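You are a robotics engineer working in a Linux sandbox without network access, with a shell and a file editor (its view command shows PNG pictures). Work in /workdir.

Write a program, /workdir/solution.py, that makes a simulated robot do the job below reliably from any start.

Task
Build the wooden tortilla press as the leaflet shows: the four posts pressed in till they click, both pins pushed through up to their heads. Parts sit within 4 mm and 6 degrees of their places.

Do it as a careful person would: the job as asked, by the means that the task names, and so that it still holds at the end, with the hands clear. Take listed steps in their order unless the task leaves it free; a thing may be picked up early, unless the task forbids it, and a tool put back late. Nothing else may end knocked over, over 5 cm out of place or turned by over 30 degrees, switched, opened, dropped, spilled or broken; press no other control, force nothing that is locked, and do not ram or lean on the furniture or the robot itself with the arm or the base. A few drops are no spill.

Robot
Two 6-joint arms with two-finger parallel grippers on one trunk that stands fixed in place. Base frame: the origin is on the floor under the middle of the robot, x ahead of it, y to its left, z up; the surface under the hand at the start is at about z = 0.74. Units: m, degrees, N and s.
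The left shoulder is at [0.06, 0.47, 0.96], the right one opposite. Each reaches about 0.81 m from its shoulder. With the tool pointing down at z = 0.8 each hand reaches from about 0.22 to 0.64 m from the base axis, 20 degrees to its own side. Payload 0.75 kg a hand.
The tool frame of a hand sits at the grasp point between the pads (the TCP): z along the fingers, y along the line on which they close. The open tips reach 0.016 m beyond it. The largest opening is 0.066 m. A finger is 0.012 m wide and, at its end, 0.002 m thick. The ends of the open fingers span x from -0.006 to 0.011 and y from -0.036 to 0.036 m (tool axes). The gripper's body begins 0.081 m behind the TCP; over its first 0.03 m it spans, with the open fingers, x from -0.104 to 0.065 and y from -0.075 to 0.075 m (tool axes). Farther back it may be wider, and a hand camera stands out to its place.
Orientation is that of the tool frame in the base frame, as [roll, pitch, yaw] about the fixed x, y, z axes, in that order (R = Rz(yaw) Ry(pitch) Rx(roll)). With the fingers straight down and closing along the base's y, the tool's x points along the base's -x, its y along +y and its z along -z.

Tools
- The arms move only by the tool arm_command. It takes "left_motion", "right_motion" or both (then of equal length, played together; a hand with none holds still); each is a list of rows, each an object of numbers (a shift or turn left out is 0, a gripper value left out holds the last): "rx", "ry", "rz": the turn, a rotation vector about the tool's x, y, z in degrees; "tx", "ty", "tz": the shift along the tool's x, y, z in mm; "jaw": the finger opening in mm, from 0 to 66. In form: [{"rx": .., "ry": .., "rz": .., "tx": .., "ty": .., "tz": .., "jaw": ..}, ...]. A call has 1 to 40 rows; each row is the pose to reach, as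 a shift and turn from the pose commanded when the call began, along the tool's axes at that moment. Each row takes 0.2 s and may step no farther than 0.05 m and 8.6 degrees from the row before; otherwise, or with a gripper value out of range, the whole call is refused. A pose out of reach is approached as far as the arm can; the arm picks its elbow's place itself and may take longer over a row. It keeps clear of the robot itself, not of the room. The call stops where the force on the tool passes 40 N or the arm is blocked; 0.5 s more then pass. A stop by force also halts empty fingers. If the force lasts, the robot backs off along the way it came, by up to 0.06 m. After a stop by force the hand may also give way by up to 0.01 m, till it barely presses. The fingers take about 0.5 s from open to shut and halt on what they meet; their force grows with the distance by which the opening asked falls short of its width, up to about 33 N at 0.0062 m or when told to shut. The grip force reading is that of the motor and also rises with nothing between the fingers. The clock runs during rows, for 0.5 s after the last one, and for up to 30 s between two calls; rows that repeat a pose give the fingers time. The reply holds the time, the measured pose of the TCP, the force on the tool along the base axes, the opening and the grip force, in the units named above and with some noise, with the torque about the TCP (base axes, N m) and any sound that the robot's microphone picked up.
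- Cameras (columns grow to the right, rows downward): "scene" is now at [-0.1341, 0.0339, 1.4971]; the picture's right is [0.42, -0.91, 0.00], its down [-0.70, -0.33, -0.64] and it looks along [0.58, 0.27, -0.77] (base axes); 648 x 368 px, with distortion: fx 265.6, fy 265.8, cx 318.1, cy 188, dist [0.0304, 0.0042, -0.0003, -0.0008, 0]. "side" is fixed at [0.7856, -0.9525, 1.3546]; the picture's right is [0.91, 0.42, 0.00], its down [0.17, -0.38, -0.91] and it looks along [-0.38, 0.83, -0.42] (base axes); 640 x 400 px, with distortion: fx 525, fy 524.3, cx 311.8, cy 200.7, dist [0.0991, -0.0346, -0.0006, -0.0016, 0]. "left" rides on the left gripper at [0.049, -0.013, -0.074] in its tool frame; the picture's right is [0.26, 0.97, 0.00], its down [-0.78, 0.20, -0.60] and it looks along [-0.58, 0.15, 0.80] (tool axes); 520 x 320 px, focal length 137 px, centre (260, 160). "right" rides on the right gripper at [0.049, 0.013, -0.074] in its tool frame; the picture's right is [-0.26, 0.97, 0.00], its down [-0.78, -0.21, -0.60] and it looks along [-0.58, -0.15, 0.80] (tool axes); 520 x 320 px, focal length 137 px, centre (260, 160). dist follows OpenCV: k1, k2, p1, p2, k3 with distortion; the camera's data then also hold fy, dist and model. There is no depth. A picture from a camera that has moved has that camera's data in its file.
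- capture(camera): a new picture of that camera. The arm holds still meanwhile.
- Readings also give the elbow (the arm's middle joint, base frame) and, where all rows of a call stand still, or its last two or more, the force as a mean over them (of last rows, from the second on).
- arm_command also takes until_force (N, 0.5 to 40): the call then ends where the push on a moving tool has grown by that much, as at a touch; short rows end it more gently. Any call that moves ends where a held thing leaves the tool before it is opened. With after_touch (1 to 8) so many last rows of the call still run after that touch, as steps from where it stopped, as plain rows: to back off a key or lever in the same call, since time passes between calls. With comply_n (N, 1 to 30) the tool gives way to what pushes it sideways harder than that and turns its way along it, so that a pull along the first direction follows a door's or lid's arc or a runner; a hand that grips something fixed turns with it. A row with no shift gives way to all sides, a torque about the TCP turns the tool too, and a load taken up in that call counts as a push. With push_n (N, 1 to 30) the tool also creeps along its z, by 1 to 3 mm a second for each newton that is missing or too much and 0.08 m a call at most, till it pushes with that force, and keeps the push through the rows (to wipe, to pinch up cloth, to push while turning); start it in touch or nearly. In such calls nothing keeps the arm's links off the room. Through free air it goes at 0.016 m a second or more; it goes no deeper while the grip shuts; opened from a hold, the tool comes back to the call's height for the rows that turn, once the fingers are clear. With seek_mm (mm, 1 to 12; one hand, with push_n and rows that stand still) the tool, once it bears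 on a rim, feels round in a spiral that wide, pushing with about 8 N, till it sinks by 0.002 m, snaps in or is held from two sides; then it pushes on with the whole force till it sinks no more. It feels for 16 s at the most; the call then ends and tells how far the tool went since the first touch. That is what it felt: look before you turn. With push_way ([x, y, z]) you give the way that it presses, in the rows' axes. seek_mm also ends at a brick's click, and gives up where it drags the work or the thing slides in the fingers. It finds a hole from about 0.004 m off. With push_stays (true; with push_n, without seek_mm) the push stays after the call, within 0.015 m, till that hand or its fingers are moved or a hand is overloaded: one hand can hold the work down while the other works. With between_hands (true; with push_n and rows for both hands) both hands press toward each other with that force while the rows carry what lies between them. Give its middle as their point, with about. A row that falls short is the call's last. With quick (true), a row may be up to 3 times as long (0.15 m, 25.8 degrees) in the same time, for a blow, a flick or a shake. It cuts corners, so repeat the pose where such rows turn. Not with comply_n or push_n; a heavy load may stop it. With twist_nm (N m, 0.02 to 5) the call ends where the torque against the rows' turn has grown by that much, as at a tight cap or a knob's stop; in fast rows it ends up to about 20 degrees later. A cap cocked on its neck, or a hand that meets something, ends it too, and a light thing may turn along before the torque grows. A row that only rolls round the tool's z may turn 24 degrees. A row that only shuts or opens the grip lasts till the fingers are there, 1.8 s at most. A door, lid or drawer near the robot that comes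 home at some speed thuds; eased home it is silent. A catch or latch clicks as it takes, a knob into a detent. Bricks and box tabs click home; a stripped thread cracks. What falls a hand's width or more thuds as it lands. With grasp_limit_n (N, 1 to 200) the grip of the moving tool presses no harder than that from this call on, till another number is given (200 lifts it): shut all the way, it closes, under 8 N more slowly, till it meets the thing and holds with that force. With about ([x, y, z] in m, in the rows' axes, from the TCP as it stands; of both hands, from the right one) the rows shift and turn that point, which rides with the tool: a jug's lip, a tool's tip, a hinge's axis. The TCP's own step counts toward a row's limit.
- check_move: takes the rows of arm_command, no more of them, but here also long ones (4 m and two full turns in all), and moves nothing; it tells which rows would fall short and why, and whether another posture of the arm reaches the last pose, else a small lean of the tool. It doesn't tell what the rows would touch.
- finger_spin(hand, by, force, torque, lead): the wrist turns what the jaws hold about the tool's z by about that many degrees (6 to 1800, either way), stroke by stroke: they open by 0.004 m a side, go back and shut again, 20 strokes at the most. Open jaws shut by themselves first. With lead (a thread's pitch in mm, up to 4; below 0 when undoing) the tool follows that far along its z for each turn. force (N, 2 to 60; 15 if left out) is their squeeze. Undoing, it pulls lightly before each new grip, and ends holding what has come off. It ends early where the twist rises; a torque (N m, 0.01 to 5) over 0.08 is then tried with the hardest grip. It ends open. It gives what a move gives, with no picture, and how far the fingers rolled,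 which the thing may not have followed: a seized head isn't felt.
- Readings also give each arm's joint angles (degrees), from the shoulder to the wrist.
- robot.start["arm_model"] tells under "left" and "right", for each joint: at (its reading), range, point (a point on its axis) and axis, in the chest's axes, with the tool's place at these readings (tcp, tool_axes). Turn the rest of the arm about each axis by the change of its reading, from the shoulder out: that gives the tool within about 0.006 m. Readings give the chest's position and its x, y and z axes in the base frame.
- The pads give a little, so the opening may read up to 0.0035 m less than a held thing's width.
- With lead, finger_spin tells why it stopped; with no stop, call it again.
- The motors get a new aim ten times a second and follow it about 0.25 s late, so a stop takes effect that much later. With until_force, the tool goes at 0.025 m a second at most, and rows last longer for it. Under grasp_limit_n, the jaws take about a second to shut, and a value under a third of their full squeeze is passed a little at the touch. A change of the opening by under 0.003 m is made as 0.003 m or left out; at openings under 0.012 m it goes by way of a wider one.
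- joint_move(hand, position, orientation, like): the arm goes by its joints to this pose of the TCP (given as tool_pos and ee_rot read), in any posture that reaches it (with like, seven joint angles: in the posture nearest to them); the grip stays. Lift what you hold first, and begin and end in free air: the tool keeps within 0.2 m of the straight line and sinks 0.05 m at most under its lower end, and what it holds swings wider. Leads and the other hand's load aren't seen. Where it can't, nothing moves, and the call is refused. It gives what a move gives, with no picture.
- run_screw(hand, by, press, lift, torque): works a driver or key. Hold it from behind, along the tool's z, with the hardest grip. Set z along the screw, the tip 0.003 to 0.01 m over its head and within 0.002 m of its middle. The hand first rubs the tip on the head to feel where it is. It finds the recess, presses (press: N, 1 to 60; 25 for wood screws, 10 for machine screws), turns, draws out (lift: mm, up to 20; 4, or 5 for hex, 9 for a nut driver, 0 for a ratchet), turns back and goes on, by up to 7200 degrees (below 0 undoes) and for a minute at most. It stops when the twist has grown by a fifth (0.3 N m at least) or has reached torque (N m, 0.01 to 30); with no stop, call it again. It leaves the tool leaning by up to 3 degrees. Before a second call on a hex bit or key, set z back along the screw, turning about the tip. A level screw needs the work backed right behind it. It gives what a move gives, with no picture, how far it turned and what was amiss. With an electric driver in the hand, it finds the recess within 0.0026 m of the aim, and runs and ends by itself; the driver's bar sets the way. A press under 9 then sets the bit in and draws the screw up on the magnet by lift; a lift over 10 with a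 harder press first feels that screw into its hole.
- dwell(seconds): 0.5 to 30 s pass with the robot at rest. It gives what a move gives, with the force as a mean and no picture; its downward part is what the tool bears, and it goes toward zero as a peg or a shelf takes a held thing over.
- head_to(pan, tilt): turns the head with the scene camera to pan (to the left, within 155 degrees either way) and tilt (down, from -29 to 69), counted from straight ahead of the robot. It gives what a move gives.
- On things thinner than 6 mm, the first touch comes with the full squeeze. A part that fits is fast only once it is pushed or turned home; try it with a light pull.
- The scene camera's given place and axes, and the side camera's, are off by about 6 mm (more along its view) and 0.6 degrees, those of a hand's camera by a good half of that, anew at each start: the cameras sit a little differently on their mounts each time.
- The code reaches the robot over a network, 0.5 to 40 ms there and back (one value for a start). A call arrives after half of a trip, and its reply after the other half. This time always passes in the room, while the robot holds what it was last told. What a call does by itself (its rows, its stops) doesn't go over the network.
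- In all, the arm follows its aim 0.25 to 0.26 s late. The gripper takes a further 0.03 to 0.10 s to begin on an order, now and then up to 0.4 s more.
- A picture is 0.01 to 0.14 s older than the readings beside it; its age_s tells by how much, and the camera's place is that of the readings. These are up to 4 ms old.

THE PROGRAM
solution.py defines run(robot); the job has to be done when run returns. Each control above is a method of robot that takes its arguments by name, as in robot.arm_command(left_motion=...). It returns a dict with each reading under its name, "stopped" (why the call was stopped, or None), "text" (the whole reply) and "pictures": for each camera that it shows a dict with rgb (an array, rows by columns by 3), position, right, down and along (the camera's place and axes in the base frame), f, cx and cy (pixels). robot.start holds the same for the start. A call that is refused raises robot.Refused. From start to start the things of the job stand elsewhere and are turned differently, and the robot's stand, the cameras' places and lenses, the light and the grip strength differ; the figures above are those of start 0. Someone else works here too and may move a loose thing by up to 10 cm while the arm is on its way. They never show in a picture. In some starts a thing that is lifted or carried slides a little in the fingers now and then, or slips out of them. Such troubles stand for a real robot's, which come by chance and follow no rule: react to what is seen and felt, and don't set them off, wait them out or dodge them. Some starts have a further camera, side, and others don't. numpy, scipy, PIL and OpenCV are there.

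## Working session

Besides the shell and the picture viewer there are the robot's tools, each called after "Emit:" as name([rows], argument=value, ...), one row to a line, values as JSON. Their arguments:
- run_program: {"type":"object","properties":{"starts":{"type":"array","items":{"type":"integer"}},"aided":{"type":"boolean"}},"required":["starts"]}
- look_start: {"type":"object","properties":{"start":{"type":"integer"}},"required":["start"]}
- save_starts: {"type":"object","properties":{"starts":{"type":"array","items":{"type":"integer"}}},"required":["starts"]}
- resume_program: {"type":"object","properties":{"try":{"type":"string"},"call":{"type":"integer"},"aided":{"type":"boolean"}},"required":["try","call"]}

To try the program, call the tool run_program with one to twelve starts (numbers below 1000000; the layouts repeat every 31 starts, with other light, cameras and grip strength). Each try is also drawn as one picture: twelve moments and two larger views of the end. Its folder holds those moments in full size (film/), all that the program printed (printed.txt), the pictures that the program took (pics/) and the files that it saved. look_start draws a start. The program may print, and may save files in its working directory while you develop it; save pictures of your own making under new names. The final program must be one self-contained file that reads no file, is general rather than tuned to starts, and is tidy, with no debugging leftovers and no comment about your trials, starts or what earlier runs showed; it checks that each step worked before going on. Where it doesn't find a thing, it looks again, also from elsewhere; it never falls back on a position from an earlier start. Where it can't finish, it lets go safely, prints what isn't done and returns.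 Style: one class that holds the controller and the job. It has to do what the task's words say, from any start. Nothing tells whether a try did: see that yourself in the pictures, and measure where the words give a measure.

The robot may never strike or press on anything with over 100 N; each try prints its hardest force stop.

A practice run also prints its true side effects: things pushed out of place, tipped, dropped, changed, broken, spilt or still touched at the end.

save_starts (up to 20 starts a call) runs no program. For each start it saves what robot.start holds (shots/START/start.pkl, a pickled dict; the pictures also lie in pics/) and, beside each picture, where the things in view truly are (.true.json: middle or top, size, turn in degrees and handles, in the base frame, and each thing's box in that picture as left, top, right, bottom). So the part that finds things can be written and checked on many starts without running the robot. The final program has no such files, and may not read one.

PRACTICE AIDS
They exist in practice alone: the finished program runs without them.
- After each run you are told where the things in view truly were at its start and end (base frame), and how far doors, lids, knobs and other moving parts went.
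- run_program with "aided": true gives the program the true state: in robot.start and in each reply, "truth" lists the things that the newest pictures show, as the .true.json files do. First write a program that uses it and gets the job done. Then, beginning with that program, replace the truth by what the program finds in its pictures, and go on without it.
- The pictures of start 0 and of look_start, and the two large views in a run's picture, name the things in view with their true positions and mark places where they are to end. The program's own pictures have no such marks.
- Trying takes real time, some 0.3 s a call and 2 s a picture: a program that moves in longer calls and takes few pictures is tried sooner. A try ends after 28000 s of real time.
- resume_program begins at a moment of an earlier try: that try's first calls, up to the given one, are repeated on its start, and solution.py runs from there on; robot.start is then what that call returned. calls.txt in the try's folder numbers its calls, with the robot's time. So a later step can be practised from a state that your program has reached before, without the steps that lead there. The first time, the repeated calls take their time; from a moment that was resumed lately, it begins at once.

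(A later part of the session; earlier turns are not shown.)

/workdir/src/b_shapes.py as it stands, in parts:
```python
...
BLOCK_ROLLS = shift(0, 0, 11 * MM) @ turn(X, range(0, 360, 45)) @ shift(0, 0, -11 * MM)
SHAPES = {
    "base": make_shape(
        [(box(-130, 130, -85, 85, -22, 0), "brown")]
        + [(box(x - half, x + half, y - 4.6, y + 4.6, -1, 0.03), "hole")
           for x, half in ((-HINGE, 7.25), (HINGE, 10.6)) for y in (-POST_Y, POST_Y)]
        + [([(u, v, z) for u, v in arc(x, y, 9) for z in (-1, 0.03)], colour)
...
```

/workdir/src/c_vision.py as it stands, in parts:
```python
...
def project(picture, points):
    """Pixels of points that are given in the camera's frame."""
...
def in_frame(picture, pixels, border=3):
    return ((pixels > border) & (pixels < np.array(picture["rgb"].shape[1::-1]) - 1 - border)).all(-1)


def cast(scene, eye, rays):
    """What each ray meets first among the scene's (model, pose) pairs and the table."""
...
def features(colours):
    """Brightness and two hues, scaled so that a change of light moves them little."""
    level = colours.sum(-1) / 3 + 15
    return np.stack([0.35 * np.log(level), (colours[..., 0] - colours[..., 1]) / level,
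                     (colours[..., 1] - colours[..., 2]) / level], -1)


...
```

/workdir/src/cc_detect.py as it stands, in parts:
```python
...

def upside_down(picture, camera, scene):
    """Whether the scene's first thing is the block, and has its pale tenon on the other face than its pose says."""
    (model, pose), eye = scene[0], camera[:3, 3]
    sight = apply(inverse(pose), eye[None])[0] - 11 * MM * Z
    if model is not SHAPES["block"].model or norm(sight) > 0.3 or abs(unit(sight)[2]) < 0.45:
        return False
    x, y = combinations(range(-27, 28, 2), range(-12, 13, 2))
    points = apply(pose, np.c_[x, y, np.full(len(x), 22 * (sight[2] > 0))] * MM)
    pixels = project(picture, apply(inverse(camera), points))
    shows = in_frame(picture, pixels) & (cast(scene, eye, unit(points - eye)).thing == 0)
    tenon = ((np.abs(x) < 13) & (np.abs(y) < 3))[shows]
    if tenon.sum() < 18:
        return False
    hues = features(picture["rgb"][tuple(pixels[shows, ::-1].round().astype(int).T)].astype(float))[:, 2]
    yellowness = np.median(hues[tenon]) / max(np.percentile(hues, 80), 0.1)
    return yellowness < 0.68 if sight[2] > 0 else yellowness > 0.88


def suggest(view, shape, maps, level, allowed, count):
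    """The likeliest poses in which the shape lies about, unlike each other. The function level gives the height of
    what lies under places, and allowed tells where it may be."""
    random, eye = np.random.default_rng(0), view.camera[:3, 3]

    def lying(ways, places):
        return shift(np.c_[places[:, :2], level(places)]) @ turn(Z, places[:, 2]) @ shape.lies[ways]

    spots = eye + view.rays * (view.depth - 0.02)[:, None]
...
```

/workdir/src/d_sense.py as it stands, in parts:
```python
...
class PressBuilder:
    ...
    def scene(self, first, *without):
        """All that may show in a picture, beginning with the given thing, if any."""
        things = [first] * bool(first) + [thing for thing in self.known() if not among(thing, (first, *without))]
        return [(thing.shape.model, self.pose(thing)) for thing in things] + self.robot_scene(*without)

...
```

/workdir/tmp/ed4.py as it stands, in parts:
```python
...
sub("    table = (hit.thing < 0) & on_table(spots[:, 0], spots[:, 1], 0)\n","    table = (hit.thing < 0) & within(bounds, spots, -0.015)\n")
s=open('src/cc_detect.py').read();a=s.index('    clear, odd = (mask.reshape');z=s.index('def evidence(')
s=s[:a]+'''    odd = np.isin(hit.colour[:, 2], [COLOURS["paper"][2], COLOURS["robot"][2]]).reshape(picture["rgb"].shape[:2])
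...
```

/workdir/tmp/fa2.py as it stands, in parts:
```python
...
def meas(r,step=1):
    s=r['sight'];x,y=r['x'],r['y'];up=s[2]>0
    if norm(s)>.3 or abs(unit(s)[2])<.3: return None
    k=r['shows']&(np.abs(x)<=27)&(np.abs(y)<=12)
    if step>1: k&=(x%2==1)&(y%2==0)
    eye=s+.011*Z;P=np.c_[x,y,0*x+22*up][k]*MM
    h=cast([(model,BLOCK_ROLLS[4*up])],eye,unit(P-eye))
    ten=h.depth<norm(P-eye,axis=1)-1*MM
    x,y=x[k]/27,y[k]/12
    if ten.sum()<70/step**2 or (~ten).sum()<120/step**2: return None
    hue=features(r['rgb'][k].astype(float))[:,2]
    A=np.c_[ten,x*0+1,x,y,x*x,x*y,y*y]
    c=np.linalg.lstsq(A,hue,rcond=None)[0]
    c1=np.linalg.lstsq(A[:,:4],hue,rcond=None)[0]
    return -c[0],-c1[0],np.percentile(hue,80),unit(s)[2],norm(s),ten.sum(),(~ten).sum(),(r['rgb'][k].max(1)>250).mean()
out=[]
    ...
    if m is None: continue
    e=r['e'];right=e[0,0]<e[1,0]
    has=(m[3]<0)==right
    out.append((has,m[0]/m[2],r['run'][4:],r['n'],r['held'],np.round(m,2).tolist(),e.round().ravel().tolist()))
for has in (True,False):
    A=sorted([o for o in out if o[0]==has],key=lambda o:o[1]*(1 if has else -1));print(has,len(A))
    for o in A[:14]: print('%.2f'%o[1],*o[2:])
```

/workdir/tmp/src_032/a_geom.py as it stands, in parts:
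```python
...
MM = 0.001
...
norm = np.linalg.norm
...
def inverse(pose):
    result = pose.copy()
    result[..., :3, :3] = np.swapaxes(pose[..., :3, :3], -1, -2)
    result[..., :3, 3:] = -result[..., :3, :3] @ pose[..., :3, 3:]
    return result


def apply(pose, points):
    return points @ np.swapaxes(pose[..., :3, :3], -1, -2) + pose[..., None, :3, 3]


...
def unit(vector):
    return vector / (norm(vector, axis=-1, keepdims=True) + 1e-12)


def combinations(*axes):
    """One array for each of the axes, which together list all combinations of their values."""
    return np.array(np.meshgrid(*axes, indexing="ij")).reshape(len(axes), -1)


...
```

```bash
cd /workdir && sed -i 's/h=cast(\[(model,BLOCK_ROLLS\[4\*up\])\],eye,unit(P-eye))/h=cast([(model,shift(0,0,2)@BLOCK_ROLLS[4*up])],eye+2*Z,unit(P-eye))/; s/right=e\[0,0\]<e\[1,0\]/right=e[0,0]<=e[1,0]/; s/<\.3: return None/<.44: return None/' tmp/fa2.py && ./py tmp/fa2.py
```

```text
True 117
-0.12 start112 448 True [-0.05, -0.01, 0.46, -0.56, 0.08, 595.0, 780.0, 0.11] [3.0, 41.0, 11.0, 84.0]
0.01 start101 402 True [0.01, 0.01, 1.05, 0.97, 0.12, 370.0, 1005.0, 0.0] [8.0, 37.0, 7.0, 89.0]
0.01 start101 398 True [0.01, 0.02, 1.02, 0.99, 0.14, 350.0, 1025.0, 0.0] [8.0, 37.0, 6.0, 89.0]
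0.02 start14 265 False [0.02, -0.05, 1.03, 0.82, 0.15, 428.0, 947.0, 0.65] [10.0, 54.0, 7.0, 82.0]
0.03 start14 267 False [0.03, -0.05, 1.0, 0.78, 0.13, 471.0, 904.0, 0.06] [10.0, 54.0, 8.0, 82.0]
0.17 start114 513 True [0.14, 0.3, 0.83, -0.5, 0.09, 519.0, 856.0, 0.0] [6.0, 2.0, 17.0, 2.0]
0.17 start18 180 True [0.13, 0.27, 0.78, -0.45, 0.09, 518.0, 857.0, 0.0] [5.0, 2.0, 14.0, 2.0]
0.19 start24 230 True [0.14, 0.24, 0.76, -0.86, 0.1, 475.0, 900.0, 0.0] [4.0, 1.0, 14.0, 179.0]
0.20 start112 441 True [0.1, 0.09, 0.51, -0.7, 0.13, 434.0, 941.0, 0.62] [3.0, 40.0, 10.0, 83.0]
0.20 start16 144 True [0.17, 0.28, 0.84, -0.86, 0.09, 521.0, 854.0, 0.0] [3.0, 2.0, 13.0, 179.0]
0.23 start114 515 True [0.24, 0.49, 1.07, 0.47, 0.09, 516.0, 859.0, 0.0] [16.0, 85.0, 5.0, 3.0]
0.23 start98 426 True [0.21, 0.43, 0.89, -0.44, 0.1, 509.0, 866.0, 0.0] [7.0, 1.0, 14.0, 1.0]
0.24 start20 195 True [0.23, 0.44, 0.96, -0.49, 0.1, 517.0, 858.0, 0.0] [4.0, 2.0, 13.0, 2.0]
0.24 start24 183 True [0.2, 0.33, 0.83, -0.47, 0.1, 515.0, 860.0, 0.0] [4.0, 4.0, 15.0, 4.0]
False 161
0.04 start101 354 True [0.04, 0.05, 1.04, -0.5, 0.16, 449.0, 854.0, 0.79] [14.0, 79.0, 6.0, 24.0]
0.04 start94 412 False [0.01, 0.05, 0.27, 0.84, 0.15, 424.0, 951.0, 0.95] [17.0, 43.0, 26.0, 137.0]
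0.04 start112 541 True [0.03, 0.08, 0.75, 0.88, 0.1, 464.0, 911.0, 0.0] [3.0, 1.0, 11.0, 179.0]
0.04 start112 543 True [0.03, 0.09, 0.74, 0.88, 0.1, 464.0, 911.0, 0.0] [3.0, 1.0, 11.0, 180.0]
0.03 start112 547 True [0.02, 0.08, 0.75, 0.89, 0.1, 464.0, 911.0, 0.0] [3.0, 1.0, 11.0, 180.0]
0.03 start23 24 False [0.02, 0.03, 0.8, 0.91, 0.12, 431.0, 944.0, 0.0] [4.0, 1.0, 11.0, 179.0]
0.03 start112 434 True [0.03, 0.01, 0.86, 0.86, 0.09, 543.0, 832.0, 0.0] [6.0, 1.0, 7.0, 2.0]
0.03 start24 24 False [0.02, 0.01, 0.88, 0.91, 0.12, 409.0, 966.0, 0.19] [3.0, 1.0, 11.0, 179.0]
0.03 start112 436 True [0.02, 0.0, 0.77, 0.88, 0.09, 570.0, 805.0, 0.0] [6.0, 45.0, 9.0, 85.0]
0.03 start99 496 False [0.02, 0.04, 0.84, 0.93, 0.13, 400.0, 975.0, 0.0] [6.0, 1.0, 13.0, 179.0]
0.02 start24 30 True [0.02, 0.01, 0.91, 0.87, 0.1, 508.0, 867.0, 0.0] [3.0, 1.0, 11.0, 179.0]
0.02 start116 487 True [0.02, 0.01, 1.02, 0.93, 0.13, 398.0, 977.0, 0.0] [5.0, 1.0, 10.0, 85.0]
0.02 start112 532 False [0.02, -0.02, 0.96, 0.92, 0.12, 400.0, 975.0, 0.17] [4.0, 1.0, 12.0, 180.0]
0.02 start99 503 True [0.02, 0.03, 0.81, 0.9, 0.1, 420.0, 955.0, 0.0] [7.0, 1.0, 13.0, 179.0]
```

```bash
cd /workdir && python3 - <<'E'
s=open('tmp/fa2.py').read()
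s=s.replace("    return -c[0],-c1[0],","    F=features(r['rgb'][k].astype(float));C=np.linalg.lstsq(A,F,rcond=None)[0];S=np.linalg.lstsq(A[:,1:],F,rcond=None)[0];rough=np.sqrt(((F-A[:,1:]@S)**2).sum(1).mean())\n    return norm(C[0]),rough,")
s=s.replace("out.append((has,m[0]/m[2],","out.append((has,m[int(sys.argv[1])],").replace("meas(r)\n","meas(r,2)\n").replace("'%.2f'%o[1]","'%.3f'%o[1]").replace(":14]",":10]")
open('tmp/fa3.py','w').write(s)
E
./py tmp/fa3.py 0; ./py tmp/fa3.py 1
```

```text
True 117
0.008 start101 402 True [0.01, 0.02, 1.05, 0.97, 0.12, 100.0, 264.0, 0.0] [8.0, 37.0, 7.0, 89.0]
0.009 start101 398 True [0.01, 0.02, 1.02, 0.99, 0.14, 95.0, 269.0, 0.0] [8.0, 37.0, 6.0, 89.0]
0.055 start14 265 False [0.05, 0.1, 1.03, 0.82, 0.15, 115.0, 249.0, 0.66] [10.0, 54.0, 7.0, 82.0]
0.068 start14 267 False [0.07, 0.1, 1.01, 0.78, 0.13, 119.0, 245.0, 0.07] [10.0, 54.0, 8.0, 82.0]
0.127 start112 438 True [0.13, 0.15, 0.53, -0.74, 0.16, 121.0, 243.0, 0.71] [4.0, 44.0, 9.0, 84.0]
0.131 start112 441 True [0.13, 0.14, 0.51, -0.7, 0.13, 119.0, 245.0, 0.65] [3.0, 40.0, 10.0, 83.0]
0.133 start24 46 False [0.13, 0.1, 0.47, -1.0, 0.14, 79.0, 285.0, 0.88] [3.0, 1.0, 14.0, 179.0]
0.160 start14 218 False [0.16, 0.12, 0.62, -1.0, 0.15, 96.0, 268.0, 0.72] [999, 999, 999, 999]
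0.163 start14 167 False [0.16, 0.11, 0.72, -0.94, 0.15, 100.0, 264.0, 0.22] [999, 999, 999, 999]
0.179 start24 48 False [0.18, 0.13, 0.57, -0.99, 0.12, 96.0, 268.0, 0.01] [3.0, 1.0, 14.0, 179.0]
False 161
0.069 start101 354 True [0.07, 0.13, 1.04, -0.5, 0.16, 119.0, 225.0, 0.77] [14.0, 79.0, 6.0, 24.0]
0.052 start94 420 False [0.05, 0.14, 0.83, 0.86, 0.15, 110.0, 254.0, 0.83] [12.0, 20.0, 23.0, 160.0]
0.047 start98 465 True [0.05, 0.14, 0.97, 0.98, 0.11, 101.0, 229.0, 0.0] [5.0, 10.0, 16.0, 92.0]
0.042 start94 412 False [0.04, 0.06, 0.28, 0.84, 0.15, 114.0, 250.0, 0.94] [17.0, 43.0, 26.0, 137.0]
0.034 start24 24 False [0.03, 0.05, 0.88, 0.91, 0.12, 110.0, 254.0, 0.2] [3.0, 1.0, 11.0, 179.0]
0.033 start112 543 True [0.03, 0.05, 0.75, 0.88, 0.1, 115.0, 249.0, 0.0] [3.0, 1.0, 11.0, 180.0]
0.032 start116 487 True [0.03, 0.03, 1.02, 0.93, 0.13, 105.0, 259.0, 0.0] [5.0, 1.0, 10.0, 85.0]
0.031 start112 434 True [0.03, 0.03, 0.86, 0.86, 0.09, 139.0, 225.0, 0.0] [6.0, 1.0, 7.0, 2.0]
0.030 start112 541 True [0.03, 0.05, 0.75, 0.88, 0.1, 115.0, 249.0, 0.0] [3.0, 1.0, 11.0, 179.0]
0.030 start114 547 True [0.03, 0.06, 1.01, 0.95, 0.09, 133.0, 231.0, 0.98] [6.0, 0.0, 12.0, 180.0]
True 117
0.016 start101 398 True [0.01, 0.02, 1.02, 0.99, 0.14, 95.0, 269.0, 0.0] [8.0, 37.0, 6.0, 89.0]
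0.020 start101 402 True [0.01, 0.02, 1.05, 0.97, 0.12, 100.0, 264.0, 0.0] [8.0, 37.0, 7.0, 89.0]
0.095 start14 267 False [0.07, 0.1, 1.01, 0.78, 0.13, 119.0, 245.0, 0.07] [10.0, 54.0, 8.0, 82.0]
0.102 start14 265 False [0.05, 0.1, 1.03, 0.82, 0.15, 115.0, 249.0, 0.66] [10.0, 54.0, 7.0, 82.0]
0.102 start24 46 False [0.13, 0.1, 0.47, -1.0, 0.14, 79.0, 285.0, 0.88] [3.0, 1.0, 14.0, 179.0]
0.109 start14 167 False [0.16, 0.11, 0.72, -0.94, 0.15, 100.0, 264.0, 0.22] [999, 999, 999, 999]
0.110 start112 466 False [0.2, 0.11, 0.53, -0.97, 0.12, 101.0, 263.0, 0.01] [999, 999, 999, 999]
0.112 start18 180 True [0.19, 0.11, 0.78, -0.45, 0.09, 128.0, 236.0, 0.0] [5.0, 2.0, 14.0, 2.0]
0.115 start112 472 True [0.24, 0.11, 0.54, -0.98, 0.09, 101.0, 263.0, 0.54] [4.0, 2.0, 14.0, 178.0]
0.116 start112 464 False [0.21, 0.12, 0.53, -0.96, 0.14, 100.0, 264.0, 0.79] [999, 999, 999, 999]
False 161
0.144 start94 420 False [0.05, 0.14, 0.83, 0.86, 0.15, 110.0, 254.0, 0.83] [12.0, 20.0, 23.0, 160.0]
0.143 start98 465 True [0.05, 0.14, 0.97, 0.98, 0.11, 101.0, 229.0, 0.0] [5.0, 10.0, 16.0, 92.0]
0.134 start98 463 True [0.03, 0.13, 0.81, 0.99, 0.14, 80.0, 250.0, 0.0] [6.0, 10.0, 17.0, 92.0]
0.132 start101 354 True [0.07, 0.13, 1.04, -0.5, 0.16, 119.0, 225.0, 0.77] [14.0, 79.0, 6.0, 24.0]
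0.071 start116 495 True [0.02, 0.07, 1.01, 0.88, 0.1, 115.0, 249.0, 0.0] [5.0, 1.0, 9.0, 86.0]
0.070 start99 505 True [0.02, 0.07, 0.98, -0.9, 0.11, 111.0, 253.0, 0.0] [10.0, 89.0, 6.0, 2.0]
0.070 start115 446 True [0.02, 0.07, 0.93, 0.84, 0.11, 119.0, 245.0, 0.0] [5.0, 1.0, 15.0, 81.0]
0.062 start94 412 False [0.04, 0.06, 0.28, 0.84, 0.15, 114.0, 250.0, 0.94] [17.0, 43.0, 26.0, 137.0]
0.062 start94 498 True [0.01, 0.06, 0.93, 0.95, 0.09, 105.0, 259.0, 0.66] [5.0, 1.0, 13.0, 180.0]
0.061 start94 386 True [0.01, 0.06, 0.88, 0.97, 0.11, 100.0, 264.0, 0.58] [4.0, 2.0, 13.0, 178.0]
```

```bash
cd /workdir && cat > tmp/ed.py <<'E'
from dev.sub import *
import re
s=open('src/cc_detect.py').read()
a=s.index('def upside_down');b=s.index('def suggest')
s=s[:a]+'''def upside_down(picture, camera, scene):
    """Whether the scene's first thing is the block, and has its tenon on the other face than its pose says. A tenon
    makes a step in the colour of the face, whereas a sheen is smooth."""
    (model, pose), eye = scene[0], camera[:3, 3]
    sight = apply(inverse(pose), eye[None])[0] - 11 * MM * Z
    if model is not SHAPES["block"].model or norm(sight) > 0.3 or abs(unit(sight)[2]) < 0.45:
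        return False
    top, (x, y) = int(sight[2] > 0), combinations(range(-27, 28, 2), range(-12, 13, 2))
    points = apply(pose, np.c_[x, y, np.full(len(x), 22 * top)] * MM)
    pixels, rays = project(picture, apply(inverse(camera), points)), unit(points - eye)
    shows = in_frame(picture, pixels) & (cast(scene, eye, rays).thing == 0)
    tenon = cast([(model, pose @ BLOCK_ROLLS[4 * top])], eye, rays).solid == 1
    if min((shows & tenon).sum(), (shows & ~tenon).sum()) < 30:
        return False
    colours = features(picture["rgb"][tuple(pixels[shows, ::-1].round().astype(int).T)].astype(float))
    terms = np.c_[tenon, np.ones(len(x)), x, y, x * x, x * y, y * y][shows]
    step = norm(np.linalg.lstsq(terms, colours, rcond=None)[0][0])
    return step > 0.14 if top else step < 0.07


'''+s[b:]
open('src/cc_detect.py','w').write(s)
E
./py tmp/ed.py; cat dev/load.py | head -20; ./mk; ./py tmp/face.py tmp/face36.pkl $(ls runs | grep '^03[56]_') 2>&1 | tail -20
```

```text
import glob,pickle,json,time
exec(''.join(open(f).read() for f in sorted(glob.glob('/workdir/src/*.py')))+open('/workdir/dev/truth.py').read())
np.set_printoptions(suppress=True,precision=2,linewidth=200)
def shot(s):
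    st=pickle.load(open(f'/workdir/shots/{s}/start.pkl','rb'))
    tr=[x for f in glob.glob(f'/workdir/shots/{s}/pics/*.true.json') for x in json.load(open(f))['things']]
    b=PressBuilder(Record(start=st));init_truth(b,tr,st['pictures']);return b,st,tr
387
385
035_start14 243 False left [-0.1 -0.   0.1] [ 10. 135.   2.   3.]
035_start14 245 False left [-0.1 -0.   0.1] [ 10. 135.   2.   3.]
035_start14 251 True left [-0.1 -0.   0. ] [ 10. 133.   3.   2.]
035_start16 56 False right [-0.1  0.   0.1] [  9. 139.   3.  13.]
035_start16 58 False right [-0.1  0.   0.1] [ 10. 139.   2.  11.]
035_start16 66 True right [-0.1  0.   0.1] [ 13. 138.   2.  11.]
036_start101 354 True right [ 0.1 -0.  -0.1] [14. 79.  6. 24.]
036_start112 518 True left [ 0.  -0.  -0.1] [ 9. 87.  4.  1.]
036_start114 515 True right [ 0.  -0.1  0. ] [16. 85.  5.  3.]
036_start116 448 True left [ 0.  -0.  -0.1] [ 7. 77.  6. 54.]
036_start93 457 True right [ 0.  -0.1 -0.1] [10. 51.  3. 50.]
036_start94 404 False left [-0.   0.  -0.2] [ 12. 179.   3.   1.]
036_start94 450 False left [ 0.  -0.  -0.2] [ 13. 177.   2.   3.]
036_start94 458 False left [ 0.   0.  -0.1] [ 12. 179.   3.   1.]
036_start94 460 False left [ 0.   0.  -0.1] [ 12. 179.   3.   1.]
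036_start94 466 True left [-0.   0.  -0.1] [ 12. 170.   3.   4.]
036_start98 431 True left [-0.  -0.   0.1] [ 9. 82.  5. 24.]
036_start99 505 True left [ 0.  -0.  -0.1] [10. 89.  6.  2.]
```

```bash
cd /workdir && ./mk && ./py dev/lint.py solution.py -l | grep -v 'unused local'; awk 'length>120' solution.py | wc -l; wc -l solution.py; md5sum solution.py; cp solution.py tmp/solution_037.py; rm -rf tmp/src_037; cp -r src tmp/src_037; rm -rf runs/035_*/pics
```

```text
self attrs undefined set()
methods unused set()
fields unused set()
0
2481 solution.py
3d4a4ba24f02e103769a4ae4de22607d  solution.py
```

Emit:
run_program(starts=[334,335,336,337,338,339,340,341,342,343,344,345])

```text
start 334: the program ran to its end; ended at 703 s after 523 calls; force stops 0; side effects: none; picture: runs/037_start334/film.png
truly, at the start (base frame, m): press base middle [0.339, 0.256, 0.751], turned 2.0 degrees; top plate middle [0.312, 0.633, 0.763], turned 67.0 degrees; pressure block middle [0.519, -0.161, 0.757], turned 170.0 degrees; press lever middle [0.501, 0.512, 0.752], turned 75.0 degrees; steel pin middle [0.255, 0.076, 0.764], turned -71.0 degrees; steel pin middle [0.278, 0.008, 0.764], turned -71.0 degrees; short post middle [0.516, 0.215, 0.747], turned 170.0 degrees; short post middle [0.213, -0.017, 0.747], turned -22.0 degrees; tall post middle [0.513, 0.073, 0.747], turned 25.0 degrees; tall post middle [0.349, -0.189, 0.747], turned -17.0 degrees; slotted board middle [0.42, 0.01, 0.75], turned -90.0 degrees; pin rest middle [0.271, 0.043, 0.752], turned -71.0 degrees; leaflet middle [0.679, 0.309, 0.873], turned -93.0 degrees
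truly, at the end (base frame, m): press base middle [0.339, 0.258, 0.751], turned 1.0 degrees; top plate middle [0.324, 0.258, 0.785], turned 1.0 degrees; pressure block middle [0.34, 0.258, 0.813], turned -179.0 degrees; press lever middle [0.33, 0.258, 0.841], turned 1.0 degrees; steel pin middle [0.238, 0.256, 0.793], turned 0.0 degrees; steel pin middle [0.44, 0.259, 0.841], turned 1.0 degrees; short post middle [0.238, 0.233, 0.777], turned -178.0 degrees; short post middle [0.237, 0.28, 0.777], turned -179.0 degrees; tall post middle [0.44, 0.283, 0.802], turned -179.0 degrees; tall post middle [0.441, 0.236, 0.802], turned 1.0 degrees
The tortilla press is built.

start 335: the program ran to its end; ended at 683 s after 488 calls; force stops 0; side effects: none; picture: runs/037_start335/film.png
truly, at the start (base frame, m): press base middle [0.448, 0.122, 0.751], turned 87.0 degrees; top plate middle [0.424, 0.486, 0.763], turned 102.0 degrees; pressure block middle [0.378, -0.308, 0.757], turned 63.0 degrees; press lever middle [0.626, 0.414, 0.752], turned 71.0 degrees; steel pin middle [0.37, -0.132, 0.764], turned -84.0 degrees; steel pin middle [0.378, -0.203, 0.764], turned -84.0 degrees; short post middle [0.458, -0.203, 0.747], turned 141.0 degrees; short post middle [0.66, -0.109, 0.747], turned -26.0 degrees; tall post middle [0.475, -0.392, 0.747], turned 97.0 degrees; tall post middle [0.606, 0.073, 0.747], turned 166.0 degrees; slotted board middle [0.57, -0.19, 0.75], turned -90.0 degrees; pin rest middle [0.379, -0.167, 0.752], turned -84.0 degrees
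truly, at the end (base frame, m): press base middle [0.445, 0.123, 0.751], turned 87.0 degrees; top plate middle [0.443, 0.106, 0.785], turned 87.0 degrees; pressure block middle [0.444, 0.122, 0.813], turned -93.0 degrees; press lever middle [0.444, 0.114, 0.841], turned 87.0 degrees; steel pin middle [0.451, 0.224, 0.842], turned 87.0 degrees; steel pin middle [0.44, 0.021, 0.793], turned 87.0 degrees; short post middle [0.463, 0.02, 0.777], turned 88.0 degrees; short post middle [0.416, 0.023, 0.777], turned -93.0 degrees; tall post middle [0.473, 0.223, 0.802], turned 87.0 degrees; tall post middle [0.426, 0.225, 0.802], turned 88.0 degrees
The tortilla press is built.

start 336: the program ran to its end; ended at 1061 s after 719 calls; force stops 0; side effects: none; picture: runs/037_start336/film.png
truly, at the start (base frame, m): press base middle [0.401, 0.194, 0.751], turned -169.0 degrees; top plate middle [0.38, 0.458, 0.763], turned 180.0 degrees; pressure block middle [0.27, -0.207, 0.757], turned -61.0 degrees; press lever middle [0.528, 0.543, 0.752], turned -87.0 degrees; steel pin middle [0.272, -0.018, 0.764], turned -114.0 degrees; steel pin middle [0.242, -0.083, 0.764], turned -114.0 degrees; short post middle [0.489, 0.041, 0.747], turned 71.0 degrees; short post middle [0.479, -0.275, 0.747], turned 155.0 degrees; tall post middle [0.313, -0.104, 0.747], turned -36.0 degrees; tall post middle [0.564, -0.154, 0.747], turned 1.0 degrees; pin rest middle [0.262, -0.053, 0.752], turned -114.0 degrees; slotted board middle [0.47, -0.09, 0.75], turned -90.0 degrees; leaflet middle [0.734, 0.27, 0.873], turned -85.0 degrees
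truly, at the end (base frame, m): press base middle [0.401, 0.192, 0.751], turned -169.0 degrees; top plate middle [0.417, 0.194, 0.785], turned -169.0 degrees; pressure block middle [0.401, 0.192, 0.813], turned -169.0 degrees; press lever middle [0.41, 0.193, 0.841], turned -170.0 degrees; steel pin middle [0.501, 0.211, 0.792], turned -169.0 degrees; steel pin middle [0.301, 0.173, 0.841], turned -169.0 degrees; short post middle [0.496, 0.234, 0.777], turned 12.0 degrees; short post middle [0.505, 0.188, 0.777], turned 11.0 degrees; tall post middle [0.297, 0.196, 0.802], turned 11.0 degrees; tall post middle [0.306, 0.15, 0.802], turned 11.0 degrees
Setback at the green post 1: the short post has slipped.
Setback at the green post 1: short post not where expected.
Setback at the red post 2: the tall post has slipped.
Setback at the pressure block: the grip on the block is 3 mm wide.
Setback at the lever: the lever has slipped.
The tortilla press is built.

start 337: the program ran to its end; ended at 647 s after 472 calls; force stops 0; side effects: none; picture: runs/037_start337/film.png
truly, at the start (base frame, m): press base middle [0.39, 0.307, 0.751], turned -3.0 degrees; top plate middle [0.355, 0.535, 0.763], turned 79.0 degrees; pressure block middle [0.478, 0.118, 0.757], turned 9.0 degrees; press lever middle [0.559, 0.567, 0.752], turned -89.0 degrees; steel pin middle [0.282, 0.028, 0.764], turned -88.0 degrees; steel pin middle [0.284, -0.043, 0.764], turned -88.0 degrees; short post middle [0.258, -0.154, 0.747], turned 52.0 degrees; short post middle [0.359, 0.159, 0.747], turned -105.0 degrees; tall post middle [0.382, -0.022, 0.747], turned -1.0 degrees; tall post middle [0.586, -0.066, 0.747], turned -175.0 degrees; pin rest middle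 [0.288, -0.007, 0.752], turned -88.0 degrees; slotted board middle [0.47, -0.04, 0.75], turned -90.0 degrees; leaflet middle [0.709, 0.29, 0.873], turned -86.0 degrees
truly, at the end (base frame, m): press base middle [0.39, 0.31, 0.751], turned -4.0 degrees; top plate middle [0.374, 0.311, 0.785], turned -4.0 degrees; pressure block middle [0.389, 0.31, 0.813], turned -4.0 degrees; press lever middle [0.381, 0.311, 0.841], turned -4.0 degrees; steel pin middle [0.491, 0.303, 0.841], turned -4.0 degrees; steel pin middle [0.288, 0.316, 0.793], turned -4.0 degrees; short post middle [0.287, 0.293, 0.777], turned -3.0 degrees; short post middle [0.29, 0.34, 0.777], turned 177.0 degrees; tall post middle [0.49, 0.28, 0.802], turned 176.0 degrees; tall post middle [0.493, 0.327, 0.802], turned 176.0 degrees
Setback at the green post 1: short post not where expected.
The tortilla press is built.

start 338: the program ran to its end; ended at 663 s after 479 calls; force stops 0; side effects: none; picture: runs/037_start338/film.png
truly, at the start (base frame, m): press base middle [0.319, 0.07, 0.751], turned 89.0 degrees; top plate middle [0.354, 0.367, 0.763], turned 180.0 degrees; pressure block middle [0.567, -0.166, 0.757], turned -71.0 degrees; press lever middle [0.518, 0.253, 0.752], turned -78.0 degrees; steel pin middle [0.336, -0.136, 0.764], turned -103.0 degrees; steel pin middle [0.319, -0.206, 0.764], turned -103.0 degrees; short post middle [0.367, -0.335, 0.747], turned 81.0 degrees; short post middle [0.5, 0.04, 0.747], turned 137.0 degrees; tall post middle [0.592, -0.297, 0.747], turned 29.0 degrees; tall post middle [0.549, -0.037, 0.747], turned 118.0 degrees; pin rest middle [0.332, -0.172, 0.752], turned -103.0 degrees; slotted board middle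 [0.47, -0.19, 0.75], turned -90.0 degrees; leaflet middle [0.712, 0.003, 0.873], turned -90.0 degrees
truly, at the end (base frame, m): press base middle [0.318, 0.07, 0.751], turned 89.0 degrees; top plate middle [0.317, 0.053, 0.785], turned 89.0 degrees; pressure block middle [0.318, 0.069, 0.813], turned -91.0 degrees; press lever middle [0.317, 0.061, 0.841], turned 89.0 degrees; steel pin middle [0.316, -0.032, 0.793], turned 89.0 degrees; steel pin middle [0.32, 0.171, 0.841], turned -91.0 degrees; short post middle [0.339, -0.032, 0.777], turned -91.0 degrees; short post middle [0.292, -0.031, 0.777], turned 89.0 degrees; tall post middle [0.343, 0.171, 0.802], turned -91.0 degrees; tall post middle [0.296, 0.172, 0.802], turned -91.0 degrees
The tortilla press is built.

start 339: the program ran to its end; ended at 664 s after 499 calls; force stops 0; side effects: none; picture: runs/037_start339/film.png
truly, at the start (base frame, m): press base middle [0.448, 0.246, 0.751], turned -90.0 degrees; top plate middle [0.422, 0.597, 0.763], turned -101.0 degrees; pressure block middle [0.586, 0.21, 0.757], turned -38.0 degrees; press lever middle [0.374, 0.428, 0.752], turned 173.0 degrees; steel pin middle [0.357, 0.017, 0.764], turned -82.0 degrees; steel pin middle [0.368, -0.054, 0.764], turned -81.0 degrees; short post middle [0.296, 0.142, 0.747], turned 173.0 degrees; short post middle [0.516, -0.207, 0.747], turned 44.0 degrees; tall post middle [0.582, 0.322, 0.747], turned 175.0 degrees; tall post middle [0.362, -0.215, 0.747], turned 65.0 degrees; pin rest middle [0.367, -0.018, 0.752], turned -81.0 degrees; slotted board middle [0.52, -0.04, 0.75], turned -90.0 degrees
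truly, at the end (base frame, m): press base middle [0.45, 0.246, 0.751], turned -90.0 degrees; top plate middle [0.449, 0.262, 0.785], turned -90.0 degrees; pressure block middle [0.449, 0.246, 0.813], turned -90.0 degrees; press lever middle [0.449, 0.255, 0.841], turned -90.0 degrees; steel pin middle [0.45, 0.347, 0.793], turned -90.0 degrees; steel pin middle [0.449, 0.145, 0.842], turned -91.0 degrees; short post middle [0.474, 0.347, 0.777], turned 89.0 degrees; short post middle [0.427, 0.348, 0.777], turned -91.0 degrees; tall post middle [0.472, 0.144, 0.802], turned -90.0 degrees; tall post middle [0.425, 0.145, 0.802], turned 89.0 degrees
Setback at the red post 2: tall post not where expected.
Setback at the top plate: the plate has slipped.
The tortilla press is built.

start 340: the program ran to its end; ended at 669 s after 501 calls; force stops 0; side effects: none; picture: runs/037_start340/film.png
truly, at the start (base frame, m): press base middle [0.44, 0.2, 0.751], turned -90.0 degrees; top plate middle [0.364, 0.486, 0.763], turned -101.0 degrees; pressure block middle [0.57, 0.075, 0.757], turned 95.0 degrees; press lever middle [0.587, 0.515, 0.752], turned -98.0 degrees; steel pin middle [0.355, -0.034, 0.764], turned -90.0 degrees; steel pin middle [0.355, -0.106, 0.764], turned -90.0 degrees; short post middle [0.439, -0.023, 0.747], turned -9.0 degrees; short post middle [0.389, -0.191, 0.747], turned -178.0 degrees; tall post middle [0.31, 0.044, 0.747], turned 75.0 degrees; tall post middle [0.322, 0.176, 0.747], turned 12.0 degrees; pin rest middle [0.36, -0.07, 0.752], turned -90.0 degrees; slotted board middle [0.52, -0.09, 0.75], turned -90.0 degrees; leaflet middle [0.75, 0.136, 0.873], turned -79.0 degrees
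truly, at the end (base frame, m): press base middle [0.443, 0.199, 0.751], turned -90.0 degrees; top plate middle [0.442, 0.215, 0.785], turned -90.0 degrees; pressure block middle [0.442, 0.2, 0.813], turned -90.0 degrees; press lever middle [0.443, 0.208, 0.841], turned -90.0 degrees; steel pin middle [0.442, 0.301, 0.793], turned -90.0 degrees; steel pin middle [0.443, 0.098, 0.841], turned -90.0 degrees; short post middle [0.466, 0.301, 0.777], turned -89.0 degrees; short post middle [0.419, 0.301, 0.777], turned -89.0 degrees; tall post middle [0.419, 0.098, 0.802], turned 90.0 degrees; tall post middle [0.466, 0.098, 0.802], turned -90.0 degrees
The tortilla press is built.

start 341: the program ran to its end; ended at 720 s after 525 calls; force stops 0; side effects: none; picture: runs/037_start341/film.png
truly, at the start (base frame, m): press base middle [0.358, 0.222, 0.751], turned 93.0 degrees; top plate middle [0.314, 0.518, 0.763], turned -85.0 degrees; pressure block middle [0.628, -0.161, 0.757], turned 95.0 degrees; press lever middle [0.594, 0.591, 0.752], turned -154.0 degrees; steel pin middle [0.256, -0.053, 0.764], turned -90.0 degrees; steel pin middle [0.255, -0.125, 0.764], turned -90.0 degrees; short post middle [0.466, 0.045, 0.747], turned 132.0 degrees; short post middle [0.358, -0.144, 0.747], turned -112.0 degrees; tall post middle [0.527, 0.063, 0.747], turned -158.0 degrees; tall post middle [0.402, 0.036, 0.747], turned -48.0 degrees; pin rest middle [0.26, -0.089, 0.752], turned -90.0 degrees; slotted board middle [0.47, -0.09, 0.75], turned -90.0 degrees; leaflet middle [0.717, 0.184, 0.873], turned -87.0 degrees
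truly, at the end (base frame, m): press base middle [0.355, 0.221, 0.751], turned 94.0 degrees; top plate middle [0.357, 0.206, 0.785], turned 94.0 degrees; pressure block middle [0.355, 0.221, 0.813], turned -86.0 degrees; press lever middle [0.357, 0.212, 0.841], turned 95.0 degrees; steel pin middle [0.362, 0.12, 0.792], turned 94.0 degrees; steel pin middle [0.348, 0.322, 0.841], turned 94.0 degrees; short post middle [0.339, 0.118, 0.777], turned 94.0 degrees; short post middle [0.386, 0.121, 0.777], turned -86.0 degrees; tall post middle [0.325, 0.321, 0.802], turned 94.0 degrees; tall post middle [0.372, 0.324, 0.802], turned -86.0 degrees
The tortilla press is built.

start 342: the program ran to its end; ended at 695 s after 526 calls; force stops 0; side effects: none; picture: runs/037_start342/film.png
truly, at the start (base frame, m): press base middle [0.5, 0.086, 0.751], turned -96.0 degrees; top plate middle [0.364, 0.383, 0.763], turned -78.0 degrees; pressure block middle [0.621, -0.254, 0.757], turned 95.0 degrees; press lever middle [0.612, 0.391, 0.752], turned 92.0 degrees; steel pin middle [0.362, -0.132, 0.764], turned -88.0 degrees; steel pin middle [0.364, -0.203, 0.764], turned -88.0 degrees; short post middle [0.312, -0.296, 0.747], turned -105.0 degrees; short post middle [0.314, 0.153, 0.747], turned -91.0 degrees; tall post middle [0.407, -0.339, 0.747], turned -29.0 degrees; tall post middle [0.609, -0.362, 0.747], turned -90.0 degrees; pin rest middle [0.368, -0.167, 0.752], turned -88.0 degrees; slotted board middle [0.52, -0.19, 0.75], turned -90.0 degrees
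truly, at the end (base frame, m): press base middle [0.504, 0.085, 0.751], turned -97.0 degrees; top plate middle [0.505, 0.1, 0.785], turned -97.0 degrees; pressure block middle [0.503, 0.084, 0.813], turned 83.0 degrees; press lever middle [0.504, 0.094, 0.841], turned -96.0 degrees; steel pin middle [0.516, 0.185, 0.792], turned -97.0 degrees; steel pin middle [0.491, -0.016, 0.841], turned -97.0 degrees; short post middle [0.493, 0.188, 0.777], turned 83.0 degrees; short post middle [0.54, 0.183, 0.777], turned 83.0 degrees; tall post middle [0.468, -0.013, 0.802], turned -97.0 degrees; tall post middle [0.515, -0.019, 0.802], turned -97.0 degrees
The tortilla press is built.

start 343: the program ran to its end; ended at 677 s after 502 calls; force stops 0; side effects: none; picture: runs/037_start343/film.png
truly, at the start (base frame, m): press base middle [0.334, 0.203, 0.751], turned -90.0 degrees; top plate middle [0.28, 0.506, 0.763], turned -98.0 degrees; pressure block middle [0.509, 0.143, 0.757], turned -77.0 degrees; press lever middle [0.445, 0.536, 0.752], turned -108.0 degrees; steel pin middle [0.266, -0.006, 0.764], turned -96.0 degrees; steel pin middle [0.258, -0.078, 0.764], turned -96.0 degrees; short post middle [0.502, 0.237, 0.747], turned -83.0 degrees; short post middle [0.565, -0.09, 0.747], turned 13.0 degrees; tall post middle [0.276, -0.182, 0.747], turned -132.0 degrees; tall post middle [0.418, 0.047, 0.747], turned 83.0 degrees; pin rest middle [0.267, -0.043, 0.752], turned -96.0 degrees; slotted board middle [0.42, -0.09, 0.75], turned -90.0 degrees; leaflet middle [0.685, 0.2, 0.873], turned -97.0 degrees
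truly, at the end (base frame, m): press base middle [0.336, 0.204, 0.751], turned -90.0 degrees; top plate middle [0.335, 0.22, 0.785], turned -91.0 degrees; pressure block middle [0.335, 0.204, 0.813], turned 89.0 degrees; press lever middle [0.336, 0.213, 0.841], turned -90.0 degrees; steel pin middle [0.337, 0.306, 0.792], turned -91.0 degrees; steel pin middle [0.335, 0.103, 0.842], turned -91.0 degrees; short post middle [0.36, 0.305, 0.777], turned 89.0 degrees; short post middle [0.313, 0.306, 0.777], turned -91.0 degrees; tall post middle [0.312, 0.103, 0.802], turned 90.0 degrees; tall post middle [0.359, 0.102, 0.802], turned 90.0 degrees
The tortilla press is built.

start 344: the program ran to its end; ended at 670 s after 487 calls; force stops 0; side effects: none; picture: runs/037_start344/film.png
truly, at the start (base frame, m): press base middle [0.31, 0.132, 0.751], turned -95.0 degrees; top plate middle [0.322, 0.435, 0.763], turned 11.0 degrees; pressure block middle [0.276, -0.287, 0.757], turned -12.0 degrees; press lever middle [0.545, 0.386, 0.752], turned 58.0 degrees; steel pin middle [0.249, -0.069, 0.764], turned -73.0 degrees; steel pin middle [0.27, -0.137, 0.764], turned -73.0 degrees; short post middle [0.492, 0.196, 0.747], turned -50.0 degrees; short post middle [0.514, 0.063, 0.747], turned 4.0 degrees; tall post middle [0.513, -0.146, 0.747], turned -177.0 degrees; tall post middle [0.401, -0.308, 0.747], turned -87.0 degrees; pin rest middle [0.265, -0.101, 0.752], turned -73.0 degrees; slotted board middle [0.42, -0.14, 0.75], turned -90.0 degrees; leaflet middle [0.673, 0.029, 0.873], turned -96.0 degrees
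truly, at the end (base frame, m): press base middle [0.312, 0.132, 0.751], turned -96.0 degrees; top plate middle [0.313, 0.146, 0.785], turned -96.0 degrees; pressure block middle [0.311, 0.131, 0.813], turned -96.0 degrees; press lever middle [0.314, 0.141, 0.841], turned -96.0 degrees; steel pin middle [0.323, 0.232, 0.793], turned -97.0 degrees; steel pin middle [0.301, 0.031, 0.841], turned -96.0 degrees; short post middle [0.3, 0.235, 0.777], turned 84.0 degrees; short post middle [0.347, 0.23, 0.777], turned -96.0 degrees; tall post middle [0.325, 0.028, 0.802], turned 84.0 degrees; tall post middle [0.278, 0.033, 0.802], turned 84.0 degrees
Setback at the red post 2: tall post not where expected.
The tortilla press is built.

start 345: the program ran to its end; ended at 654 s after 472 calls; force stops 0; side effects: none; picture: runs/037_start345/film.png
truly, at the start (base frame, m): press base middle [0.4, 0.055, 0.751], turned -90.0 degrees; top plate middle [0.377, 0.414, 0.763], turned 175.0 degrees; pressure block middle [0.7, -0.331, 0.757], turned 146.0 degrees; press lever middle [0.615, 0.356, 0.752], turned 64.0 degrees; steel pin middle [0.285, -0.172, 0.764], turned -95.0 degrees; steel pin middle [0.279, -0.244, 0.764], turned -95.0 degrees; short post middle [0.584, 0.147, 0.747], turned 136.0 degrees; short post middle [0.579, -0.385, 0.747], turned -102.0 degrees; tall post middle [0.405, -0.374, 0.747], turned -24.0 degrees; tall post middle [0.433, -0.207, 0.747], turned 3.0 degrees; pin rest middle [0.287, -0.209, 0.752], turned -95.0 degrees; slotted board middle [0.52, -0.24, 0.75], turned -90.0 degrees
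truly, at the end (base frame, m): press base middle [0.401, 0.055, 0.751], turned -90.0 degrees; top plate middle [0.402, 0.07, 0.785], turned -90.0 degrees; pressure block middle [0.401, 0.054, 0.813], turned 90.0 degrees; press lever middle [0.402, 0.063, 0.841], turned -90.0 degrees; steel pin middle [0.402, 0.156, 0.793], turned -91.0 degrees; steel pin middle [0.4, -0.047, 0.841], turned -90.0 degrees; short post middle [0.425, 0.156, 0.777], turned 90.0 degrees; short post middle [0.378, 0.156, 0.777], turned 91.0 degrees; tall post middle [0.377, -0.047, 0.802], turned -90.0 degrees; tall post middle [0.424, -0.047, 0.802], turned -90.0 degrees
The tortilla press is built.
```

```bash
cd /workdir && cat dev/ends.py && cat > tmp/e037.txt <<'E'
334|339 258 751 1|324 258 785 1|340 258 813 -179|330 258 841 1|238 256 793 0|440 259 841 1|238 233 777 -178|237 280 777 -179|440 283 802 -179|441 236 802 1
335|445 123 751 87|443 106 785 87|444 122 813 -93|444 114 841 87|451 224 842 87|440 21 793 87|463 20 777 88|416 23 777 -93|473 223 802 87|426 225 802 88
336|401 192 751 -169|417 194 785 -169|401 192 813 -169|410 193 841 -170|501 211 792 -169|301 173 841 -169|496 234 777 12|505 188 777 11|297 196 802 11|306 150 802 11
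337|390 310 751 -4|374 311 785 -4|389 310 813 -4|381 311 841 -4|491 303 841 -4|288 316 793 -4|287 293 777 -3|290 340 777 177|490 280 802 176|493 327 802 176
338|318 70 751 89|317 53 785 89|318 69 813 -91|317 61 841 89|316 -32 793 89|320 171 841 -91|339 -32 777 -91|292 -31 777 89|343 171 802 -91|296 172 802 -91
339|450 246 751 -90|449 262 785 -90|449 246 813 -90|449 255 841 -90|450 347 793 -90|449 145 842 -91|474 347 777 89|427 348 777 -91|472 144 802 -90|425 145 802 89
340|443 199 751 -90|442 215 785 -90|442 200 813 -90|443 208 841 -90|442 301 793 -90|443 98 841 -90|466 301 777 -89|419 301 777 -89|419 98 802 90|466 98 802 -90
341|355 221 751 94|357 206 785 94|355 221 813 -86|357 212 841 95|362 120 792 94|348 322 841 94|339 118 777 94|386 121 777 -86|325 321 802 94|372 324 802 -86
342|504 85 751 -97|505 100 785 -97|503 84 813 83|504 94 841 -96|516 185 792 -97|491 -16 841 -97|493 188 777 83|540 183 777 83|468 -13 802 -97|515 -19 802 -97
343|336 204 751 -90|335 220 785 -91|335 204 813 89|336 213 841 -90|337 306 792 -91|335 103 842 -91|360 305 777 89|313 306 777 -91|312 103 802 90|359 102 802 90
344|312 132 751 -96|313 146 785 -96|311 131 813 -96|314 141 841 -96|323 232 793 -97|301 31 841 -96|300 235 777 84|347 230 777 -96|325 28 802 84|278 33 802 84
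345|401 55 751 -90|402 70 785 -90|401 54 813 90|402 63 841 -90|402 156 793 -91|400 -47 841 -90|425 156 777 90|378 156 777 91|377 -47 802 -90|424 -47 802 -90
E
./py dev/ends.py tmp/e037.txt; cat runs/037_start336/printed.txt
```

```text
"""./py dev/ends.py FILE: lines 'start | base | plate | block | lever | pin | pin | short | short | tall | tall', each x y z yaw (mm, deg)"""
import sys, numpy as np
names = ["plate", "block", "lever", "pin", "pin", "short", "short", "tall", "tall"]
want = dict(plate=[(-15.7, 0, 34)], block=[(0, 0, 62)], lever=[(-9.3, 0, 91)], pin=[(-101.7, 0.3, 42), (101.7, 0.3, 91)],
            short=[(-101.7, s, 26) for s in (23.5, -23.5)], tall=[(101.7, s, 51) for s in (23.5, -23.5)])
for line in open(sys.argv[1]):
    cells = line.split("|"); rows = np.array([c.split() for c in cells[1:]], float)
    b = rows[0]; c, s = np.cos(np.radians(b[3])), np.sin(np.radians(b[3]))
    out = []
    for n, r in zip(names, rows[1:]):
        d = r[:3] - b[:3]; p = np.array([c * d[0] + s * d[1], -s * d[0] + c * d[1], d[2]])
        e = min((p - w for w in want[n]), key=np.linalg.norm)
        period = 360 if n in ("plate", "lever") else 180
        out.append((np.linalg.norm(e), abs((r[3] - b[3] + period / 2) % period - period / 2), n, e))
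    pins = [round(float(o[3][1]), 1) for o in out if o[2] == "pin"]
    print(cells[0], "worst %.1f mm (%s)" % max((o[0], o[2]) for o in out), "worst %.0f deg" % max(o[1] for o in out), "pin axial", pins)
334 worst 1.6 mm (pin) worst 1 deg pin axial [-0.5, -1.1]
335 worst 1.8 mm (plate) worst 1 deg pin axial [-1.0, -0.6]
336 worst 1.3 mm (lever) worst 1 deg pin axial [0.1, -0.7]
337 worst 1.5 mm (pin) worst 1 deg pin axial [-0.2, -1.4]
338 worst 1.5 mm (plate) worst 0 deg pin axial [-0.1, -0.5]
339 worst 1.7 mm (tall) worst 1 deg pin axial [-0.3, -1.3]
340 worst 1.4 mm (block) worst 1 deg pin axial [-1.3, -0.3]
341 worst 1.7 mm (lever) worst 1 deg pin axial [-0.2, -0.4]
342 worst 1.5 mm (lever) worst 1 deg pin axial [-0.6, -0.9]
343 worst 1.5 mm (pin) worst 1 deg pin axial [0.7, -1.3]
344 worst 1.7 mm (plate) worst 1 deg pin axial [0.2, -0.7]
345 worst 1.9 mm (lever) worst 1 deg pin axial [0.7, -1.3]
Setback at the green post 1: the short post has slipped.
Setback at the green post 1: short post not where expected.
Setback at the red post 2: the tall post has slipped.
Setback at the pressure block: the grip on the block is 3 mm wide.
Setback at the lever: the lever has slipped.
The tortilla press is built.
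```

View /workdir/runs/037_start336/film.png

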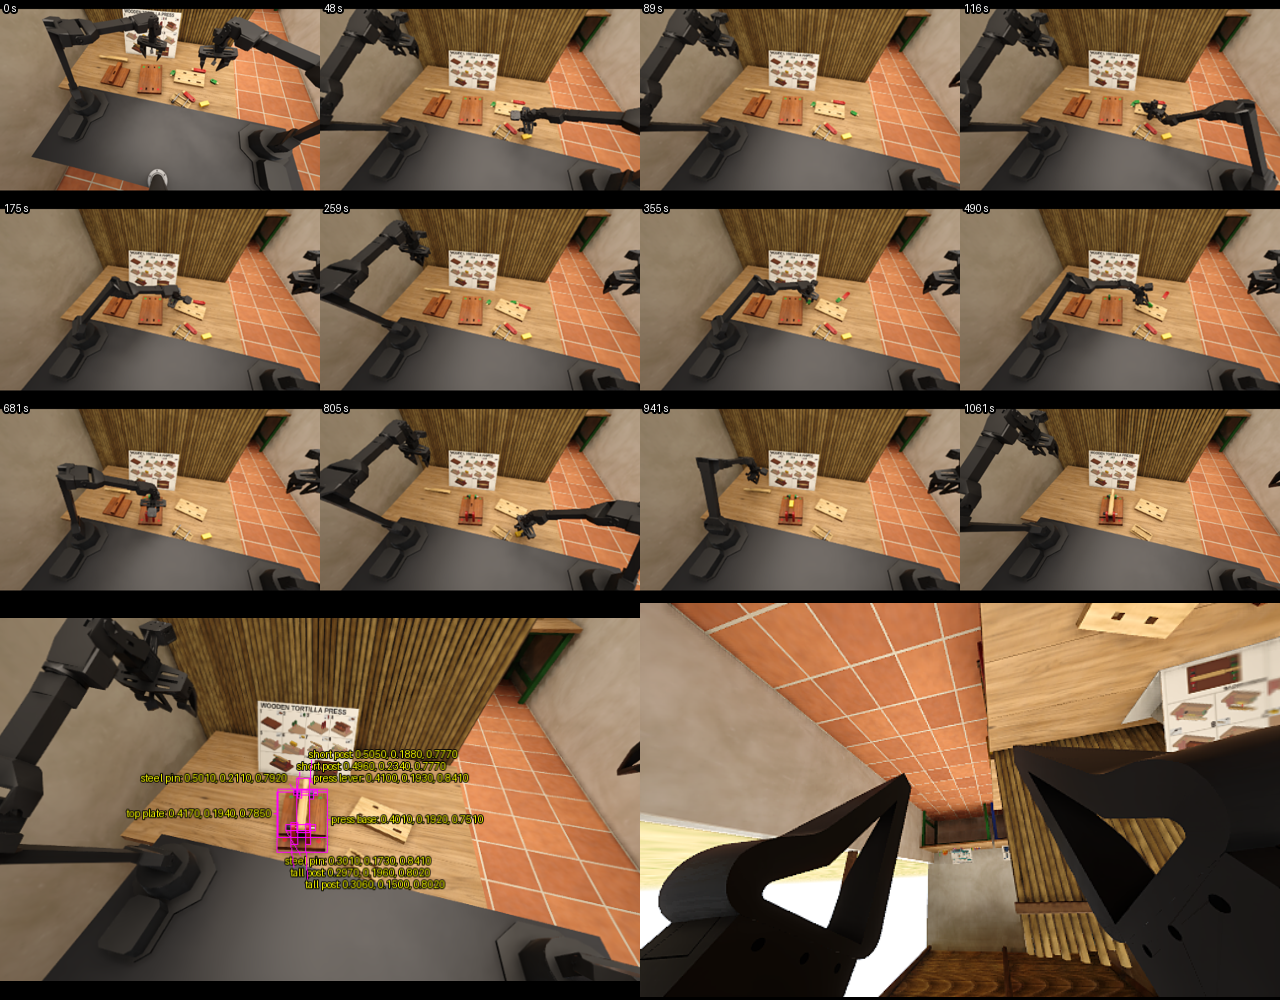

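```bash
cd /workdir && md5sum solution.py; rm -rf runs/037_*/pics
```

```text
3d4a4ba24f02e103769a4ae4de22607d  solution.py
```

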